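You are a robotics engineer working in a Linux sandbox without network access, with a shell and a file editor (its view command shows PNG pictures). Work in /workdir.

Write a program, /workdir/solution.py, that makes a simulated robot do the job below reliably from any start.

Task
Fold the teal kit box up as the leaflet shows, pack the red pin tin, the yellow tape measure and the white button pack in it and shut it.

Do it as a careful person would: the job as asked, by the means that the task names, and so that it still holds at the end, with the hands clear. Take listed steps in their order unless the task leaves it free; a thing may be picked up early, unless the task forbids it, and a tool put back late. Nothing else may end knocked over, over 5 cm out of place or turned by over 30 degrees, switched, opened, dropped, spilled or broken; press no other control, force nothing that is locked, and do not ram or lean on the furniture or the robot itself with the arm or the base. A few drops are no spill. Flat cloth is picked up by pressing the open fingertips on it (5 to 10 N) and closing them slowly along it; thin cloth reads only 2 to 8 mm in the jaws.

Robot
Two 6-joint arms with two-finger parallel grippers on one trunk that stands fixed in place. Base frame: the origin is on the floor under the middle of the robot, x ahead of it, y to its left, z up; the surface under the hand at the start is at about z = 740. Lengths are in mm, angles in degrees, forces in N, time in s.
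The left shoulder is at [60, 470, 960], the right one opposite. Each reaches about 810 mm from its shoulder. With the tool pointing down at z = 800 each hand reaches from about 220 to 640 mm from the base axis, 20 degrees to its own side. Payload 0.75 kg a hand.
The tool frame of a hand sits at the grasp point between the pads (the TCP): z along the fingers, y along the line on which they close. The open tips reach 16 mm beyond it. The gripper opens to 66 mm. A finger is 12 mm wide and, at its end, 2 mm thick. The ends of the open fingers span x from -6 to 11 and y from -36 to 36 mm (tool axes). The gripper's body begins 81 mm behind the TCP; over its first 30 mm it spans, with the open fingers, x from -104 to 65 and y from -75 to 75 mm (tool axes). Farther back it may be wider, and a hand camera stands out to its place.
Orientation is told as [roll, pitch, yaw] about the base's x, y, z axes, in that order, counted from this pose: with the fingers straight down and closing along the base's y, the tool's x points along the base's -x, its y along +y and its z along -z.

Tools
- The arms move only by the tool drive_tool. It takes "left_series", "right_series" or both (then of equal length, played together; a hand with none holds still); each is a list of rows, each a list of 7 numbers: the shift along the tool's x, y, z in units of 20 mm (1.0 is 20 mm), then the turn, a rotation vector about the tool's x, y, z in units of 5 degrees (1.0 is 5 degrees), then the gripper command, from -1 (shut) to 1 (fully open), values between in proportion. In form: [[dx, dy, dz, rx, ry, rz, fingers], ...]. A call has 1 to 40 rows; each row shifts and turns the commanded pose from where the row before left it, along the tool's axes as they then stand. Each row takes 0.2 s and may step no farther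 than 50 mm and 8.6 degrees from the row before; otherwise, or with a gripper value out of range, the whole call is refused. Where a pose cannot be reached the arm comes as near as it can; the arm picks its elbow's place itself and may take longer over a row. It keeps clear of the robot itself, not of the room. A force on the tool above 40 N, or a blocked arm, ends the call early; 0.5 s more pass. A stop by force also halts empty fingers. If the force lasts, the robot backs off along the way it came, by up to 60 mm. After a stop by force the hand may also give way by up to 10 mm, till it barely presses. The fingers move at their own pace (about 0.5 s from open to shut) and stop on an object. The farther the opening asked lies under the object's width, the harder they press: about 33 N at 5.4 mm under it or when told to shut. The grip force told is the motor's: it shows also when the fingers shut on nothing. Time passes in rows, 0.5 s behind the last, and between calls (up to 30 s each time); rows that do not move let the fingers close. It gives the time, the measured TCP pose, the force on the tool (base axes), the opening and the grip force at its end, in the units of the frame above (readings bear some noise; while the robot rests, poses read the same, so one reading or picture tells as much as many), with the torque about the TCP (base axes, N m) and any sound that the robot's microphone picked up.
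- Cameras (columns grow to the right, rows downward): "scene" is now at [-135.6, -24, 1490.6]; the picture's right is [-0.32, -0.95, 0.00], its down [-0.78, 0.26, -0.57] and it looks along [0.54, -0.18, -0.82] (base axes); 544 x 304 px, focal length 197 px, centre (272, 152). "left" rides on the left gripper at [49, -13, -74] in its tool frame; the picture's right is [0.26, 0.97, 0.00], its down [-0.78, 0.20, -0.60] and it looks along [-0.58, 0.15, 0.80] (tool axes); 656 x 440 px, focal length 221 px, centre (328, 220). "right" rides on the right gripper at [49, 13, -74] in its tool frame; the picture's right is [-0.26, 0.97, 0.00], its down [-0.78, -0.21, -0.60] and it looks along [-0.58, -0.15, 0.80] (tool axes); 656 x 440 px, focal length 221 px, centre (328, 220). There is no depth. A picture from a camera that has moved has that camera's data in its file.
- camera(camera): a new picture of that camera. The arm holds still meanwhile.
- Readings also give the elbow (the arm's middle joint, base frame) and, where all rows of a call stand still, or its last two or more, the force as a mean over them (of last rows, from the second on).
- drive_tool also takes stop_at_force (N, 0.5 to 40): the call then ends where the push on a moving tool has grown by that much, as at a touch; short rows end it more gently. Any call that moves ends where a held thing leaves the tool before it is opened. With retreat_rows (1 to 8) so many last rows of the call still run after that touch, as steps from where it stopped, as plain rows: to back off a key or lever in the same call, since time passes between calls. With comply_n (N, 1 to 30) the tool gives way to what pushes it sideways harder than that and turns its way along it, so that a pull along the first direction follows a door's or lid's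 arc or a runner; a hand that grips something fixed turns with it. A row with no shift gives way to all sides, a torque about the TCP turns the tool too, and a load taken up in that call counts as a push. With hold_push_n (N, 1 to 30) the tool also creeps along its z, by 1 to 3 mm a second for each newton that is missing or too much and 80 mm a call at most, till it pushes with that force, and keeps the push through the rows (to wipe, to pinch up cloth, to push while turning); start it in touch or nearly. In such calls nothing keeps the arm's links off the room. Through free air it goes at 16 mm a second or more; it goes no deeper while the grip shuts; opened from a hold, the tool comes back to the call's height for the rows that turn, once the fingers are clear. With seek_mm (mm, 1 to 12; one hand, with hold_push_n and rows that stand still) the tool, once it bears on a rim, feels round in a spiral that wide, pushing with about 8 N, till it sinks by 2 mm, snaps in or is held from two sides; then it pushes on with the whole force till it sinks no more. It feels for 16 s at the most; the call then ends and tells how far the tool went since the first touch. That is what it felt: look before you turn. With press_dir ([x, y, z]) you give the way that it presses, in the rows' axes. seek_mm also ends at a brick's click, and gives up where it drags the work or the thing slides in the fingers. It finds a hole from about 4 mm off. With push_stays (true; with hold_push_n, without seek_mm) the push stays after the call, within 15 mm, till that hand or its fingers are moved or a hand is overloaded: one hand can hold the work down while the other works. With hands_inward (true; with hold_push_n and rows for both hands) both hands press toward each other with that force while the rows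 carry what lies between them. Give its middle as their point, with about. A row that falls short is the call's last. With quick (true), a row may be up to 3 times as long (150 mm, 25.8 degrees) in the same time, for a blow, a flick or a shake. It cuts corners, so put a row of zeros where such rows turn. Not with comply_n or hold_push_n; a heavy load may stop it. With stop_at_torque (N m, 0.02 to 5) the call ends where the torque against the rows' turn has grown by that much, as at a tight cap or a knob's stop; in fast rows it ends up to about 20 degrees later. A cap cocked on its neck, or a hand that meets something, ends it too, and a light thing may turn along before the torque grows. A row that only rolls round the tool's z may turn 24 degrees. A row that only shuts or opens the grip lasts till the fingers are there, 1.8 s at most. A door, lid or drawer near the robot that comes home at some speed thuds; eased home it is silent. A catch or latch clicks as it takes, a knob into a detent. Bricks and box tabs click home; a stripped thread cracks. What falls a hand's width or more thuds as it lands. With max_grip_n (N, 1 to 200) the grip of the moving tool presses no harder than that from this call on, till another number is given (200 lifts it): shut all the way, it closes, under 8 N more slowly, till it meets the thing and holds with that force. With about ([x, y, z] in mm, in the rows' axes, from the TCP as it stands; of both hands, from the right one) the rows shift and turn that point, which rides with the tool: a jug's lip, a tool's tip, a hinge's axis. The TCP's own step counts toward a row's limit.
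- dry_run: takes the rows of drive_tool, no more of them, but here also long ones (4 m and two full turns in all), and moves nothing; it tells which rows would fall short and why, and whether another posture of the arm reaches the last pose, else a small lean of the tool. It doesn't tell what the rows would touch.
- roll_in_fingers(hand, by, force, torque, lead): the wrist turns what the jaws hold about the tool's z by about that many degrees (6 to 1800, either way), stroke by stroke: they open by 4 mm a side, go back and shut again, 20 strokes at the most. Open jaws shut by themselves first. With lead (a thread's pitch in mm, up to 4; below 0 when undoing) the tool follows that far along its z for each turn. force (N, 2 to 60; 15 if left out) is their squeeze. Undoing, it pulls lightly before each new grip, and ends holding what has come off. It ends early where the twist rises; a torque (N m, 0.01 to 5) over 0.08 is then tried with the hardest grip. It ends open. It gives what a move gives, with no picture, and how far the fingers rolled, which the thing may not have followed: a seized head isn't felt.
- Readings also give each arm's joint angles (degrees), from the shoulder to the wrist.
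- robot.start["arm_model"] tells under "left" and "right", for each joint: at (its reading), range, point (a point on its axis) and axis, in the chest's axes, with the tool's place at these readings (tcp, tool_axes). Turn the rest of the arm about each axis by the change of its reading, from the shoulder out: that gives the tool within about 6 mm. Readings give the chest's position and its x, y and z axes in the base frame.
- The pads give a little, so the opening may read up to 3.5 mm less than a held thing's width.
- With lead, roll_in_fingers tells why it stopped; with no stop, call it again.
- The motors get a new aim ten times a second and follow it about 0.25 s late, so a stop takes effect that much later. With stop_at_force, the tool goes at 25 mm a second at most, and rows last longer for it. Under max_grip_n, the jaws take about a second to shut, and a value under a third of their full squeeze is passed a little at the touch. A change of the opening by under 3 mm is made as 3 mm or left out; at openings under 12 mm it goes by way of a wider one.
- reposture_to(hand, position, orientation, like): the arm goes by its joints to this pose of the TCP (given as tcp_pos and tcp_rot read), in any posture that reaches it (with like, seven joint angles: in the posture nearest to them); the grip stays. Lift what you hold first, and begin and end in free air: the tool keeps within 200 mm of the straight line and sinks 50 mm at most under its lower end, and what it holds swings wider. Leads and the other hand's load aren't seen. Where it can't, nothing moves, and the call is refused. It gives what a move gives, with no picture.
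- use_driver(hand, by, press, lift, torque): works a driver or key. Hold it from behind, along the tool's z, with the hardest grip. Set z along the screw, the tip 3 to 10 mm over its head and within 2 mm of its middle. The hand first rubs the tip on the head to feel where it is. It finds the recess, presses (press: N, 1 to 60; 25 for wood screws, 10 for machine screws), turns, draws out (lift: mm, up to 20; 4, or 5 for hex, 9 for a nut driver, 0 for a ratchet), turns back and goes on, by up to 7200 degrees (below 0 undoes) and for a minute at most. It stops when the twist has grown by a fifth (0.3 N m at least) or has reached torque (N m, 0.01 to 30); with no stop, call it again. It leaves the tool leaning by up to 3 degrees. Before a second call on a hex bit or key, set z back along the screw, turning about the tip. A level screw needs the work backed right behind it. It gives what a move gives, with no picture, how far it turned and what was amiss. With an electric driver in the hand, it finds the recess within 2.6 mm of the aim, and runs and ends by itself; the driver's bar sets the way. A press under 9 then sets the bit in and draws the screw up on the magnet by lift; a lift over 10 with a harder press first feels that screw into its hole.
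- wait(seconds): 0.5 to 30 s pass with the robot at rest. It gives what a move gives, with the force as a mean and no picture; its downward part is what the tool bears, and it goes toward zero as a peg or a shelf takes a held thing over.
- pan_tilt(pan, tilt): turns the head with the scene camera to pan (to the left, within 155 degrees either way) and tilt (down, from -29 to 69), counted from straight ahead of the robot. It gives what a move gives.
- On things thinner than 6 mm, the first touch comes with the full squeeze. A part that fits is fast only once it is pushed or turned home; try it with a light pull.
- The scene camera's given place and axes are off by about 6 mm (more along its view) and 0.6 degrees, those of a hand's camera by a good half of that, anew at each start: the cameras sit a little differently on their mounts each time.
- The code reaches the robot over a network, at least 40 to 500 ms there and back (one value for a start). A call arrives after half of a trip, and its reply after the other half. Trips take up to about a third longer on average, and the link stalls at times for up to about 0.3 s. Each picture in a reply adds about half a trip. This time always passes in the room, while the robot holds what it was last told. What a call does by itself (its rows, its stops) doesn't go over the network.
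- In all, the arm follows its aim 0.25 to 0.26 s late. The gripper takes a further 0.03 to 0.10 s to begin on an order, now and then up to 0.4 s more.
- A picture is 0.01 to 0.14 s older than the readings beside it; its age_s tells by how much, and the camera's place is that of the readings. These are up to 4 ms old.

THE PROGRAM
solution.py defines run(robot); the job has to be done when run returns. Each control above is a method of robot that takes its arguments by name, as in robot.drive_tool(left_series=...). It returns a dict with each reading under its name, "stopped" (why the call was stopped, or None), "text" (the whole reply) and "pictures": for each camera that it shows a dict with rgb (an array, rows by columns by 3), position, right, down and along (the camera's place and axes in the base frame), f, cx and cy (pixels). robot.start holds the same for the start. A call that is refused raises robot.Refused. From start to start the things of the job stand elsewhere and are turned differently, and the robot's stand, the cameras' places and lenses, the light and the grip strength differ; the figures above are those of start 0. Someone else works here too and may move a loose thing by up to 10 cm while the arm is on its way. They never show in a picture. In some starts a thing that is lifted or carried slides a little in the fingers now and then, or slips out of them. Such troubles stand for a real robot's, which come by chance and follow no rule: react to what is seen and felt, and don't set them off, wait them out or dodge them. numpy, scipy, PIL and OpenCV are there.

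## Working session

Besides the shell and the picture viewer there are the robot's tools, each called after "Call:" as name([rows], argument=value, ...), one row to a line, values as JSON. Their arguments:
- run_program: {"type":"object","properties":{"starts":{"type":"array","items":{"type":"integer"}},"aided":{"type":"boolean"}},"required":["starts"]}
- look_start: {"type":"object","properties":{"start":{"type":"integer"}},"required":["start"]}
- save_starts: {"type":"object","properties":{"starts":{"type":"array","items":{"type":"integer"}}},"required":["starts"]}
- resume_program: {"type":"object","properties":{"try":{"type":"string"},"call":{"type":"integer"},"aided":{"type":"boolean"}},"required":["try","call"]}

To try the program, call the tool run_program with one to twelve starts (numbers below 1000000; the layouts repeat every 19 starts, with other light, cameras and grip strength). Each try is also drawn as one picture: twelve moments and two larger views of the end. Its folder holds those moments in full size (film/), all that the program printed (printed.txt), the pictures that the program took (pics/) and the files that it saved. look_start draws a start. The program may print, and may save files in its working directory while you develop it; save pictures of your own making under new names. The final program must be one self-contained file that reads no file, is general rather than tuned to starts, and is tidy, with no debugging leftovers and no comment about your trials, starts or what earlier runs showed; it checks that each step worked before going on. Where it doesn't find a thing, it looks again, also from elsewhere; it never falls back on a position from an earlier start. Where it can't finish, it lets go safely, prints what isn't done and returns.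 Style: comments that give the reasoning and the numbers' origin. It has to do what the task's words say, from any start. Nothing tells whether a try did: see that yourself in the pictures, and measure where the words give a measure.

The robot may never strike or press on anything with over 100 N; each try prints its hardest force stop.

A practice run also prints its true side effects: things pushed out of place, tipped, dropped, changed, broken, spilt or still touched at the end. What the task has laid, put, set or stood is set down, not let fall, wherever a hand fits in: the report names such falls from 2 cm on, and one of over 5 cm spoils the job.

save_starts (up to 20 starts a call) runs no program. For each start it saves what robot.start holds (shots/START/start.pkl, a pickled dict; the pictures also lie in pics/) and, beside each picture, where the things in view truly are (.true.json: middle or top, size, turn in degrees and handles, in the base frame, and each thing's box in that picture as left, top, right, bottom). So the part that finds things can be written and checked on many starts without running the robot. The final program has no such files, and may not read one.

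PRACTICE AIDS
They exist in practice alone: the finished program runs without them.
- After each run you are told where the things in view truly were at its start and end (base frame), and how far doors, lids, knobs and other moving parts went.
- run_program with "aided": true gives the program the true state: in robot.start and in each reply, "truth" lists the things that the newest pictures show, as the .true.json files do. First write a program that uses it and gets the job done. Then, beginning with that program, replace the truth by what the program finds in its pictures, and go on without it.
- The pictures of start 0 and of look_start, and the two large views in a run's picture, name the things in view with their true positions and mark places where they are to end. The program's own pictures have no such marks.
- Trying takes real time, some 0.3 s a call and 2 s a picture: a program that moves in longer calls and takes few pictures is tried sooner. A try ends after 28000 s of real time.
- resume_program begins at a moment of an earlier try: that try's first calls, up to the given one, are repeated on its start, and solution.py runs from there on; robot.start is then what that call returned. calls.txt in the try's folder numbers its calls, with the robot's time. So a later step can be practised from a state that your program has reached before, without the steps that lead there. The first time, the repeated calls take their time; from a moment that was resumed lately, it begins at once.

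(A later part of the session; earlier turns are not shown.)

```bash
cd /workdir; ls; ls dev dev/src; wc -l dev/src/*.py dev/*.py
```

```text
__pycache__
dev
pics
runs
shots
solution.py
start0
v
dev:
a_core.py
all.sh
b_vision.py
ba.py
build.sh
c_motion.py
cal.py
devtools.py
e1.py
env.py
fing.py
hinges.py
kin.py
lg
lib0.py
lib1.py
mont.py
off.py
old
r.py
rect.py
rob0.py
spy.py
src
st.py
stiff.py
stub.py
test1.py
trk.py
trk2.py
trueposes.npy
truth.py
util.py
variant.py
x33.py
x34.py

dev/src:
a_core.py
b_vision.py
c_motion.py
d_room.py
e_place.py
f_stroke.py
g_tray.py
h_lid.py
i_pack.py
j_job.py
   241 dev/src/a_core.py
   277 dev/src/b_vision.py
   218 dev/src/c_motion.py
   186 dev/src/d_room.py
   166 dev/src/e_place.py
   205 dev/src/f_stroke.py
   289 dev/src/g_tray.py
   174 dev/src/h_lid.py
    68 dev/src/i_pack.py
    57 dev/src/j_job.py
   220 dev/a_core.py
   277 dev/b_vision.py
    70 dev/ba.py
   186 dev/c_motion.py
    26 dev/cal.py
    52 dev/devtools.py
    31 dev/e1.py
    13 dev/env.py
    45 dev/fing.py
    22 dev/hinges.py
    41 dev/kin.py
    17 dev/lib0.py
    23 dev/lib1.py
    20 dev/mont.py
     5 dev/off.py
     4 dev/r.py
    17 dev/rect.py
    46 dev/rob0.py
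    78 dev/spy.py
    24 dev/st.py
    27 dev/stiff.py
    51 dev/stub.py
    11 dev/test1.py
    13 dev/trk.py
     9 dev/trk2.py
    38 dev/truth.py
    15 dev/util.py
     1 dev/variant.py
    58 dev/x33.py
    81 dev/x34.py
  3402 total
```

```bash
cd /workdir/dev; cat src/a_core.py src/b_vision.py
```

```text
import re

import cv2
import numpy as np
from scipy.ndimage import map_coordinates
from scipy.optimize import least_squares
from scipy.spatial.transform import Rotation

X, Y, Z = np.eye(3)
HANDS = ('left', 'right')
TABLE = 740.0


class Failed(Exception):
    """A step did not work, even when tried again."""


def vec(*values):
    return np.array(values, float)


def unit(v):
    return np.asarray(v, float) / np.linalg.norm(v)


def rot(axis, degrees):
    """The matrix of a turn about a unit axis; for an array of angles, a stack of them."""
    x, y, z = axis
    angle = np.radians(degrees)[..., None, None]
    cross = np.array([[0, -z, y], [z, 0, -x], [-y, x, 0]])
    return np.eye(3) + np.sin(angle) * cross + (1 - np.cos(angle)) * (cross @ cross)


def sin(degrees):
    return np.sin(np.radians(degrees))


def cos(degrees):
    return np.cos(np.radians(degrees))


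def angle_of(y, x):
    return np.degrees(np.arctan2(y, x))


def length(v):
    return np.linalg.norm(v, axis=-1)


def turn_by(rotvec):
    return Rotation.from_rotvec(np.radians(rotvec)).as_matrix()


def turn_of(R):
    return np.degrees(Rotation.from_matrix(R).as_rotvec())


def wrap(degrees):
    return (degrees + 180.0) % 360.0 - 180.0


# ---------------------------------------------------------------------------------------------
# The arms. Link lengths and joint ranges are those of robot.start["arm_model"].
# ---------------------------------------------------------------------------------------------
UPPER_ARM = vec(59.55, 0, 300)
FOREARM = 300.0
WRIST_TO_TCP = 199.8
# The elbow is kept 9 degrees short of the stretched arm, which it makes at 11, and the wrist 8 degrees
# short of straight, where its two rolls would whirl round.
JOINT_RANGE = np.array([[-175, 175], [-104, 70], [20, 178], [-175, 175], [8, 126], [-175, 175]], float)
FLANGE = np.array([[0, 0, 1], [0, 1, 0], [-1, 0, 0]], float)
FINGERS_DOWN = np.diag([-1.0, 1.0, -1.0])
# The middle of the fingers' ends in the tool frame. All poses of the plan are poses of this point.
TIP = vec(4.3, 0, 16.3)
SIDE = {'left': 1, 'right': -1}


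def shoulder(hand):
    return vec(60, 470 * SIDE[hand], 960)


def chain(hand, q):
    """The TCP's place and axes, and a point and the axis of each joint, at the joint angles q."""
    s, p = SIDE[hand], shoulder(hand)
    R = rot(Z, -s * q[..., 0]) @ rot(Y, q[..., 1])
    joints = [(p, -s * Z), (p, R[..., 1])]
    p, R = p + R @ UPPER_ARM, R @ rot(Y, q[..., 2] - 90)
    joints.append((p, R[..., 1]))
    p, R = p + FOREARM * R[..., 0], R @ rot(X, -s * q[..., 3])
    joints += [(p, -s * R[..., 0]), (p, R[..., 1])]
    R = R @ rot(Y, q[..., 4]) @ rot(X, -s * q[..., 5])
    joints.append((p, -s * R[..., 0]))
    return p + WRIST_TO_TCP * R[..., 0], R @ FLANGE, joints


def joint_angles(hand, p, R):
    """The joint angles, elbow up and wrist bent forward, that put the TCP at a pose. For a pose that
    is too far the arm comes out stretched, which lies beyond the elbow's range."""
    s = SIDE[hand]
    w = p - WRIST_TO_TCP * R[..., 2] - shoulder(hand)
    a, b = length(UPPER_ARM), FOREARM
    d = np.clip(length(w), 20, a + b - 1e-6)
    heading, rise = angle_of(w[..., 1], w[..., 0]), angle_of(w[..., 2], length(w[..., :2]))
    upper = rise + np.degrees(np.arccos((a * a + d * d - b * b) / (2 * a * d)))
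    fore = rise - np.degrees(np.arccos((b * b + d * d - a * a) / (2 * b * d)))
    lift = 90 - upper - angle_of(UPPER_ARM[0], UPPER_ARM[2])
    M = rot(Y, fore) @ rot(Z, -heading) @ R @ FLANGE.T
    roll, spin = angle_of(M[..., 1, 0], -M[..., 2, 0]), angle_of(M[..., 0, 1], M[..., 0, 2])
    bend = angle_of(length(M[..., 0, 1:]), M[..., 0, 0])
    return np.stack([-s * heading, lift, 90 - fore - lift, -s * roll, bend, -s * spin], axis=-1)


def read_pose(reply, hand):
    R = Rotation.from_euler('xyz', reply[hand + '_tcp_rot'], degrees=True).as_matrix() @ FINGERS_DOWN
    return np.array(reply[hand + '_tcp_pos'], float), R


class Calibration:
    """What lies between an arm's readings and its true pose: the zeros of its six joints (degrees),
    a shift of its foot (mm), and the shift and turn of the camera on its mount."""
    SPREAD = np.r_[[2.5] * 6, [5.0] * 3, [3.0] * 3, [0.3] * 3]

    def __init__(self, hand, values=None):
        self.hand = hand
        self.values = np.zeros(15) if values is None else values

    def tip(self, q):
        p, R, _ = chain(self.hand, q + self.values[:6])
        return p + self.values[6:9] + R @ TIP, R

    def joints(self, p, R):
        return joint_angles(self.hand, p - R @ TIP - self.values[6:9], R) - self.values[:6]

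    def mount(self):
        """The camera's place and its axes (right, down, along) in the tool frame, as the task gives them."""
        s = SIDE[self.hand]
        along = unit(vec(-0.575, 0.1525 * s, 0.8038))
        right = unit(np.cross(along, Z) * -1)
        axes = np.column_stack([-right, np.cross(along, -right), along])
        return vec(49, -13 * s, -73.8) + self.values[9:12], turn_by(self.values[12:]) @ axes

    def camera(self, q):
        p, R = self.tip(q)
        place, axes = self.mount()
        return p + R @ (place - TIP), R @ axes


# ---------------------------------------------------------------------------------------------
# The box. Its frame has u across the blank, v from the front wall toward the lid, and its origin
# on the table under the middle of the floor. The outlines are measured on the flat blank (mm).
# ---------------------------------------------------------------------------------------------
CARD = 2.9
HALF_WIDTH, HALF_DEPTH, WALL = 89.0, 76.6, 51.0
EAR_CREASE, EAR_END = 73.3, 132.5
TOP_CREASE, INNER_CREASE, INNER_END = -127.7, -134.4, -182.7
LID_CREASE, TUCK_CREASE, TUCK_END = 127.6, 271.3, 315.4
WING_CREASE, WING_END = 84.5, 127.7


class Panel:
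    """A stiff piece of the blank. It turns about a crease that runs through a point, and lies on
    the outward side of it; a positive angle lifts it off the table."""

    def __init__(self, name, parent, crease, outward, outline):
        self.name, self.parent = name, parent
        self.crease, self.outward = vec(*crease, CARD / 2), vec(*outward, 0)
        self.axis = np.cross(self.outward, Z)
        outline = np.array(outline, float)
        area = np.sum(outline[:, 0] * np.roll(outline[:, 1], -1) - outline[:, 1] * np.roll(outline[:, 0], -1))
        self.outline = outline if area > 0 else outline[::-1]


def make_panels():
    def both(half):
        return half + [(-u, v) for u, v in half[::-1]]

    panels = [
        Panel('floor', None, (0, 0), (0, 0), both([(89.8, -HALF_DEPTH), (89.8, HALF_DEPTH)])),
        Panel('front', 'floor', (0, -HALF_DEPTH), (0, -1), both([(89.8, TOP_CREASE), (89.8, -HALF_DEPTH)])),
        Panel('top', 'front', (0, TOP_CREASE), (0, -1), both([(89.8, INNER_CREASE), (89.8, TOP_CREASE)])),
        Panel('inner', 'top', (0, INNER_CREASE), (0, -1), both([(83.2, INNER_END), (86.1, INNER_CREASE)])),
        Panel('back', 'floor', (0, HALF_DEPTH), (0, 1), both([(89.8, HALF_DEPTH), (89.8, LID_CREASE)])),
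        Panel('lid', 'back', (0, LID_CREASE), (0, 1), both([(85, LID_CREASE), (85, TUCK_CREASE)])),
        Panel('tuck', 'lid', (0, TUCK_CREASE), (0, 1), both([(80.3, TUCK_CREASE), (68.2, TUCK_END)]))]
    for name, s in (('far', 1), ('near', -1)):
        panels.append(Panel(name, 'floor', (s * HALF_WIDTH, 0), (s, 0), [
            (s * u, v) for u, v in [(HALF_WIDTH, -74), (140, -74), (140, 74), (HALF_WIDTH, 74)]]))
        for end, t in (('front', -1), ('back', 1)):
            panels.append(Panel(f'{name} {end} ear', name, (0, t * EAR_CREASE), (0, t), [
                (s * u, t * v) for u, v in [(91.7, EAR_CREASE), (138.1, EAR_CREASE), (138.1, 112.7),
                                            (128.1, EAR_END), (91.7, EAR_END)]]))
        panels.append(Panel(f'{name} wing', 'lid', (s * WING_CREASE, 0), (s, 0), [
            (s * u, v) for u, v in [(WING_CREASE, 135.2), (96.8, 138.9), (108.8, 150), (118.1, 164.4),
                                    (WING_END, 181.5), (WING_END, 248.8), (WING_CREASE, 265.9)]]))
    return {panel.name: panel for panel in panels}


PANELS = make_panels()


class Box:
    """Where the box lies (x, y, yaw) and how far each crease is folded (degrees), by name."""

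    def __init__(self, state):
        self.state = {**{name: 0.0 for name in PANELS if name != 'floor'}, **state}
        self.R = rot(Z, self.state['yaw'])
        self.origin = vec(self.state['x'], self.state['y'], TABLE)
        self._frames = {'floor': (self.origin, self.R)}

    def __getitem__(self, name):
        return self.state[name]

    def but(self, changes=(), **more):
        return Box({**self.state, **dict(changes), **more})

    @property
    def placing(self):
        return vec(self['x'], self['y'], self['yaw'])

    def placed(self, placing):
        return self.but(zip(('x', 'y', 'yaw'), placing))

    def frame(self, name):
        """The shift and turn that take a point of the flat blank to its place on this panel."""
        if name not in self._frames:
            panel = PANELS[name]
            p, R = self.frame(panel.parent)
            turned = R @ rot(panel.axis, self.state[name])
            self._frames[name] = (p + (R - turned) @ panel.crease, turned)
        return self._frames[name]

    def at(self, u, v, height=0.0, panel='floor'):
        p, R = self.frame(panel)
        return p + R @ vec(u, v, height)

    def inward(self, panel):
        """The direction in which a push on a panel's outer face folds it."""
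        return self.frame(panel)[1][:, 2]

    def local(self, point):
        return (point - self.origin) @ self.R


# ---------------------------------------------------------------------------------------------
# Seeing. The box is found by fitting the edges of its model to the pictures.
# ---------------------------------------------------------------------------------------------
class View:
    """One picture, with the joint readings of the hand that took it (None for the scene camera)."""

    def __init__(self, name, picture, q=None, opening=None):
        self.name, self.q, self.opening = name, q, opening
        self.f, self.centre = picture['f'], vec(picture['cx'], picture['cy']) - 0.5
        self.given = (np.array(picture['position'], float),
                      np.array([picture['right'], picture['down'], picture['along']], float).T)
        self.rgb = np.asarray(picture['rgb'], np.float32)
        self.height, self.width = self.rgb.shape[:2]
        smooth = cv2.GaussianBlur(self.rgb, (0, 0), 1.0)
        # Teal lacks red. The ratio tells card from table in any light; the difference places an edge.
        self.excess = self.rgb[..., 1:].mean(2) - self.rgb[..., 0]
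        self.bright = self.rgb.max(2)
        self.teal = (smooth[..., 1:].mean(2) + 12) / (smooth[..., 0] + 12) > 1.32
        self.dark = (smooth.max(2) < 72) & ~self.teal

    def project(self, camera, points):
        local = (points - camera[0]) @ camera[1]
        return self.f * local[..., :2] / np.maximum(local[..., 2:], 1.0) + self.centre

    def depth(self, camera, points):
        return (points - camera[0]) @ camera[1][:, 2]

    def on_plane(self, camera, pixels, z):
        rays = np.concatenate([(pixels - self.centre) / self.f, np.ones_like(pixels[..., :1])], -1) @ camera[1].T
        return camera[0] + rays * (z - camera[0][2]) / np.minimum(rays[..., 2:], -1e-3)

    def sample(self, image, pixels, outside=0.0):
        return map_coordinates(np.asarray(image, np.float32), [pixels[..., 1], pixels[..., 0]], order=1, cval=outside)

    def from_above(self, camera, image, z):
        """The image as a map of the plane at height z, on the cells of GRID; 0 where it isn't seen."""
        points = np.dstack([GRID, np.full(GRID.shape[:2], z)])
        return self.sample(image, self.project(camera, points)) * (self.depth(camera, points) > 20)

    def normals(self, camera, points, along, outward):
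        """Where points of an edge show, and the picture's direction across the edge to its outer side."""
        at = self.project(camera, points)
        tangent = self.project(camera, points + along) - at
        normal = tangent[:, ::-1] * [1, -1] / np.maximum(np.linalg.norm(tangent, axis=1, keepdims=True), 1e-6)
        side = np.sum((self.project(camera, points + outward) - at) * normal, axis=1, keepdims=True)
        return at, normal * np.where(side < 0, -1, 1)

    def steps(self, image, at, normal, reach, allowed):
        """Looks across an edge, within reach pixels, for the steepest fall of the image that
        allowed(pixels inside, pixels outside) admits. Gives its size and its place."""
        offsets = np.arange(-reach - 1.5, reach + 1.6, 0.5)
        line = at[:, None] + normal[:, None] * offsets[:, None]
        step = normal[:, None]
        fall = np.nan_to_num(self.sample(image, line - step, np.nan) - self.sample(image, line + step, np.nan))
        score = fall * allowed(line - 2.5 * step, line + 2.5 * step) * (1 - 0.4 * (offsets / (reach + 1.5)) ** 2)
        best = score[:, 3:-3].argmax(1)[:, None] + 3
        near = best + np.arange(-3, 4)
        weight = np.take_along_axis(fall, near, 1)
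        weight = np.maximum(weight - 0.4 * weight[:, 3:4], 0) + 1e-9
        shift = (weight * offsets[near]).sum(1) / weight.sum(1)
        return np.take_along_axis(score, best, 1)[:, 0], at + normal * shift[:, None]


CELL = 4.0
GRID = np.dstack(np.meshgrid(np.arange(-60, 900, CELL), np.arange(-640, 720, CELL), indexing='ij'))


def edge_samples(panel, spacing=4.0):
    """Points along a panel's outline, with the outward direction there, in the blank's frame."""
    points, outward = [], []
    for a, b in zip(panel.outline, np.roll(panel.outline, -1, 0)):
        span, along = length(b - a) - 4, unit(b - a)
        count = max(1, int(span / spacing))
        points += [[*(a + along * t), CARD / 2] for t in 2 + (np.arange(count) + 0.5) * span / count]
        outward += [[along[1], -along[0], 0]] * count
    return np.array(points), np.array(outward)


EDGES = {name: edge_samples(panel) for name, panel in PANELS.items()}


def first_hit(box, origin, targets):
    """How far along the ray to each target (as a share of its length) the first panel is met."""
    nearest = np.full(len(targets), np.inf)
    for name, panel in PANELS.items():
        p, R = box.frame(name)
        start, rays = (origin - p) @ R, (targets - origin) @ R
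        sides = np.roll(panel.outline, -1, 0) - panel.outline
        inward = sides[:, ::-1] * [-1, 1]
        for height in (0, CARD):
            share = (height - start[2]) / np.where(np.abs(rays[:, 2]) < 1e-9, 1e-9, rays[:, 2])
            met = start[:2] + rays[:, :2] * share[:, None]
            inside = np.all(met @ inward.T >= np.sum(panel.outline * inward, axis=1), axis=1) & (share > 0)
            nearest = np.where(inside, np.minimum(nearest, share), nearest)
    return nearest


class Outline:
    """The edge points of a box's model that a camera should see, and where they should show."""

    def __init__(self, view, camera, box):
        names, flat, points, along, outward = [], [], [], [], []
        for name, (samples, out) in EDGES.items():
            p, R = box.frame(name)
            eye = (camera[0] - p) @ R - samples
            # Where the cut rim faces the camera the outline is the far face's edge, else the near one's.
            shown = samples + Z * (CARD / 2 * np.sign(eye[:, 2:]) * -np.sign(np.sum(eye * out, 1, keepdims=True)))
            names += [name] * len(samples)
            flat.append(shown)
            points.append(p + shown @ R.T)
            along.append(np.cross(Z, out) @ R.T)
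            outward.append((out + (shown - samples)) @ R.T)
        names, flat, points, along, outward = np.array(names), *map(np.vstack, (flat, points, along, outward))
        at, normal = view.normals(camera, points, along, outward)
        depth = view.depth(camera, points)
        keep = (depth > 25) & np.all((at > 3) & (at < [view.width - 4, view.height - 4]), axis=1)
        # A ray just outside the edge shows what lies behind it: nothing of the box, or a farther panel.
        beside = np.c_[(at + 2.5 * normal - view.centre) / view.f, np.ones(len(at))] * depth[:, None]
        behind = np.full(len(at), -np.inf)
        behind[keep] = (first_hit(box, camera[0], camera[0] + beside[keep] @ camera[1].T) - 1) * depth[keep]
        keep &= behind > 10
        self.names, self.flat, self.at, self.normal = names[keep], flat[keep], at[keep], normal[keep]
        self.against_room = np.isinf(behind[keep])


class Matches:
    """Edge points of the box's model, paired with the places where a picture shows them."""

    def __init__(self, view, camera, box, reach):
        outline = Outline(view, camera, box)

        def card_to_room(inside, outside):
            # A dark neighbour may be a finger in front of the card, so such edges are left out.
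            return view.sample(view.teal, inside) * (1 - view.sample(view.teal | view.dark, outside, 1))

        size, found = view.steps(view.excess, outline.at, outline.normal, reach, card_to_room)
        keep = (size > 10) & outline.against_room
        self.view, self.found, self.normal = view, found[keep], outline.normal[keep]
        self.names, self.flat = outline.names[keep], outline.flat[keep]
        self.groups = [(name, self.names == name) for name in set(self.names)]

    def misses(self, camera, box):
        points = np.zeros_like(self.flat)
        for name, rows in self.groups:
            p, R = box.frame(name)
            points[rows] = p + self.flat[rows] @ R.T
        return np.sum((self.view.project(camera, points) - self.found) * self.normal, axis=1)


def robust_fit(misses, spread, start, scale):
    """Least squares in which the pixel misses count less beyond scale, while each unknown is drawn
    to zero as its spread says. Gives the unknowns and their standard errors."""
    x = start.copy()
    for _ in range(4):
        miss = misses(x)
        slopes = np.column_stack([(misses(x + 0.01 * step) - miss) / 0.01 for step in np.eye(len(x))])
        # Neighbouring edge points err together, so each counts as if it were good to 1.5 px only.
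        weight = 1 / (1 + (miss / scale) ** 2) / max(1.5, scale) ** 2
        normal = (slopes.T * weight) @ slopes + np.diag(spread ** -2.0)
        step = np.linalg.solve(normal, (slopes.T * weight) @ miss + x / spread ** 2)
        x -= step
        if np.abs(step).max() < 0.02:
            break
    return x, np.sqrt(np.diag(np.linalg.inv(normal)))


def moved(camera, x):
    return camera[0] + x[:3], turn_by(x[3:6]) @ camera[1]


def search_blank(maps, yaws):
    """Slides the flat blank over a map that is positive on card and negative on bare table."""
    size, best = 181, (-np.inf, None)
    for yaw in yaws:
        box = Box(dict(x=0, y=0, yaw=yaw))
        shape = np.zeros((size, size), np.float32)
        for panel in PANELS.values():
            corners = np.array([box.at(u, v)[1::-1] for u, v in panel.outline]) / CELL + size // 2
            cv2.fillPoly(shape, [np.round(corners).astype(np.int32)], 1)
        shape -= (cv2.dilate(shape, np.ones((9, 9))) - shape) * 1.5
        score = cv2.filter2D(maps.astype(np.float32), -1, shape, borderType=cv2.BORDER_CONSTANT)
        cell = np.unravel_index(score.argmax(), score.shape)
        if score[cell] > best[0]:
            best = (score[cell], Box(dict(x=GRID[cell][0], y=GRID[cell][1], yaw=yaw)))
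    return best


def card_map(view, camera):
    return view.from_above(camera, view.teal * 1.0 - (~view.teal & ~view.dark), TABLE + CARD)


def finger_edges(opening):
    """Points on the outlines of both fingers near their ends (tool frame, measured on the gripper)."""
    lines = [((9.0, 0.1, 16.5), (-0.4, 0.0, 16.5), 0.2, 0.8, 6), ((-0.4, 0.0, 16.5), (-19.0, 5.1, -35), 0.04, 0.9, 16),
             ((9.0, 2.26, 17.2), (14.57, 13.72, -10), 0.06, 0.9, 14)]
    points, along, outward = [], [], []
    for s in (1, -1):
        for a, b, first, last, count in lines:
            a, b = [(vec(*end) + Y * opening / 2) * [1, s, 1] for end in (a, b)]
            on = a + (b - a) * np.linspace(first, last, count)[:, None]
            points.append(on)
            along.append(np.tile(unit(b - a), (count, 1)))
            outward.append((on - vec(0, s * (opening / 2 + 3), 0)) / 20)
    return map(np.vstack, (points, along, outward))


def find_mount(views):
    """How a hand's camera sits on its mount, from where the open fingers show in its pictures."""
    hand = views[0].name
    points, along, outward = finger_edges(views[0].opening)

    def mount(shift):
        return Calibration(hand, np.r_[np.zeros(9), shift, np.zeros(3)]).mount()

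    # The fingers stand still in the picture while the room moves, so the brightest of all views is clean.
    light = np.log(np.max([view.bright for view in views], axis=0) + 30)
    view = views[0]
    _, normal = view.normals(mount(np.zeros(3)), points, along, outward)
    span = np.arange(-8, 8.1, 1.0)
    shifts = np.stack(np.meshgrid(span, span, span), -1).reshape(-1, 1, 3)
    at = view.project(mount(np.zeros(3)), points - shifts)
    contrast = np.clip(view.sample(light, at + 2 * normal) - view.sample(light, at - 2 * normal), 0, 0.6)
    shift = shifts[contrast.sum(1).argmax(), 0]
    for reach in (3, 2):
        size, found = view.steps(-np.exp(light), view.project(mount(shift), points), normal, reach, lambda *_: 1)
        good = size > 15
        shift, _ = robust_fit(lambda x: 4 * np.sum(((view.project(mount(x), points) - found) * normal)[good], 1),
                              np.full(3, 3.0), shift, 2.0)
    return shift


def place_camera(view, camera, box):
    """Where a camera truly is, as the flat blank shows it, starting from a rough place."""
    _, seen = search_blank(card_map(view, camera), box['yaw'] + np.arange(-10, 10.1, 2.5))
    turn = box.R @ seen.R.T
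    start = np.r_[box.origin + turn @ (camera[0] - seen.origin) - camera[0], turn_of(turn)]
    best = None
    for x in (start, np.zeros(6)):
        for reach in (16, 12, 8, 5, 3, 2):
            matches = Matches(view, moved(camera, x), box, reach)
            x, _ = robust_fit(lambda x: matches.misses(moved(camera, x), box), np.r_[[12.0] * 3, [3.5] * 3], x, reach / 3)
        count = np.sum(np.abs(matches.misses(moved(camera, x), box)) < 0.7)
        if best is None or count > best[0]:
            best = (count, matches)
    return best


def calibrate(views, box):
    """Finds both arms' calibrations and the flat blank's place from pictures of the blank."""
    mounts = {hand: find_mount([view for view in views if view.name == hand]) for hand in HANDS}
    base = {hand: np.r_[np.zeros(9), mounts[hand], np.zeros(3)] for hand in HANDS}
    spread = Calibration.SPREAD.copy()
    spread[9:12] = 0.35

    def unpack(x):
        cals = {hand: Calibration(hand, base[hand] + x[15 * i:15 * i + 15]) for i, hand in enumerate(HANDS)}
        cameras = [cals[view.name].camera(view.q) if view.name in cals else moved(view.given, x[30:36])
                   for view in views]
        return cals, cameras, box.but({key: box[key] + d for key, d in zip(('x', 'y', 'yaw'), x[36:])})

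    def misses(x):
        _, cameras, placed = unpack(x)
        return np.concatenate([m.misses(camera, placed) for m, camera in zip(matches, cameras)])

    spread = np.r_[spread, spread, [5.0] * 3, [0.5] * 3, 30, 30, 10]
    x = np.zeros(39)
    matches = [place_camera(view, camera, box)[1] for view, camera in zip(views, unpack(x)[1])]
    for scale in (20, 8, 3):
        x, _ = robust_fit(misses, spread, x, scale)
    for reach in (5, 3, 2):
        _, cameras, placed = unpack(x)
        matches = [Matches(view, camera, placed, reach) for view, camera in zip(views, cameras)]
        x, _ = robust_fit(misses, spread, x, reach / 3)
    cals, cameras, placed = unpack(x)
    return cals, x[30:36], placed, [m.misses(camera, placed) for m, camera in zip(matches, cameras)]
```

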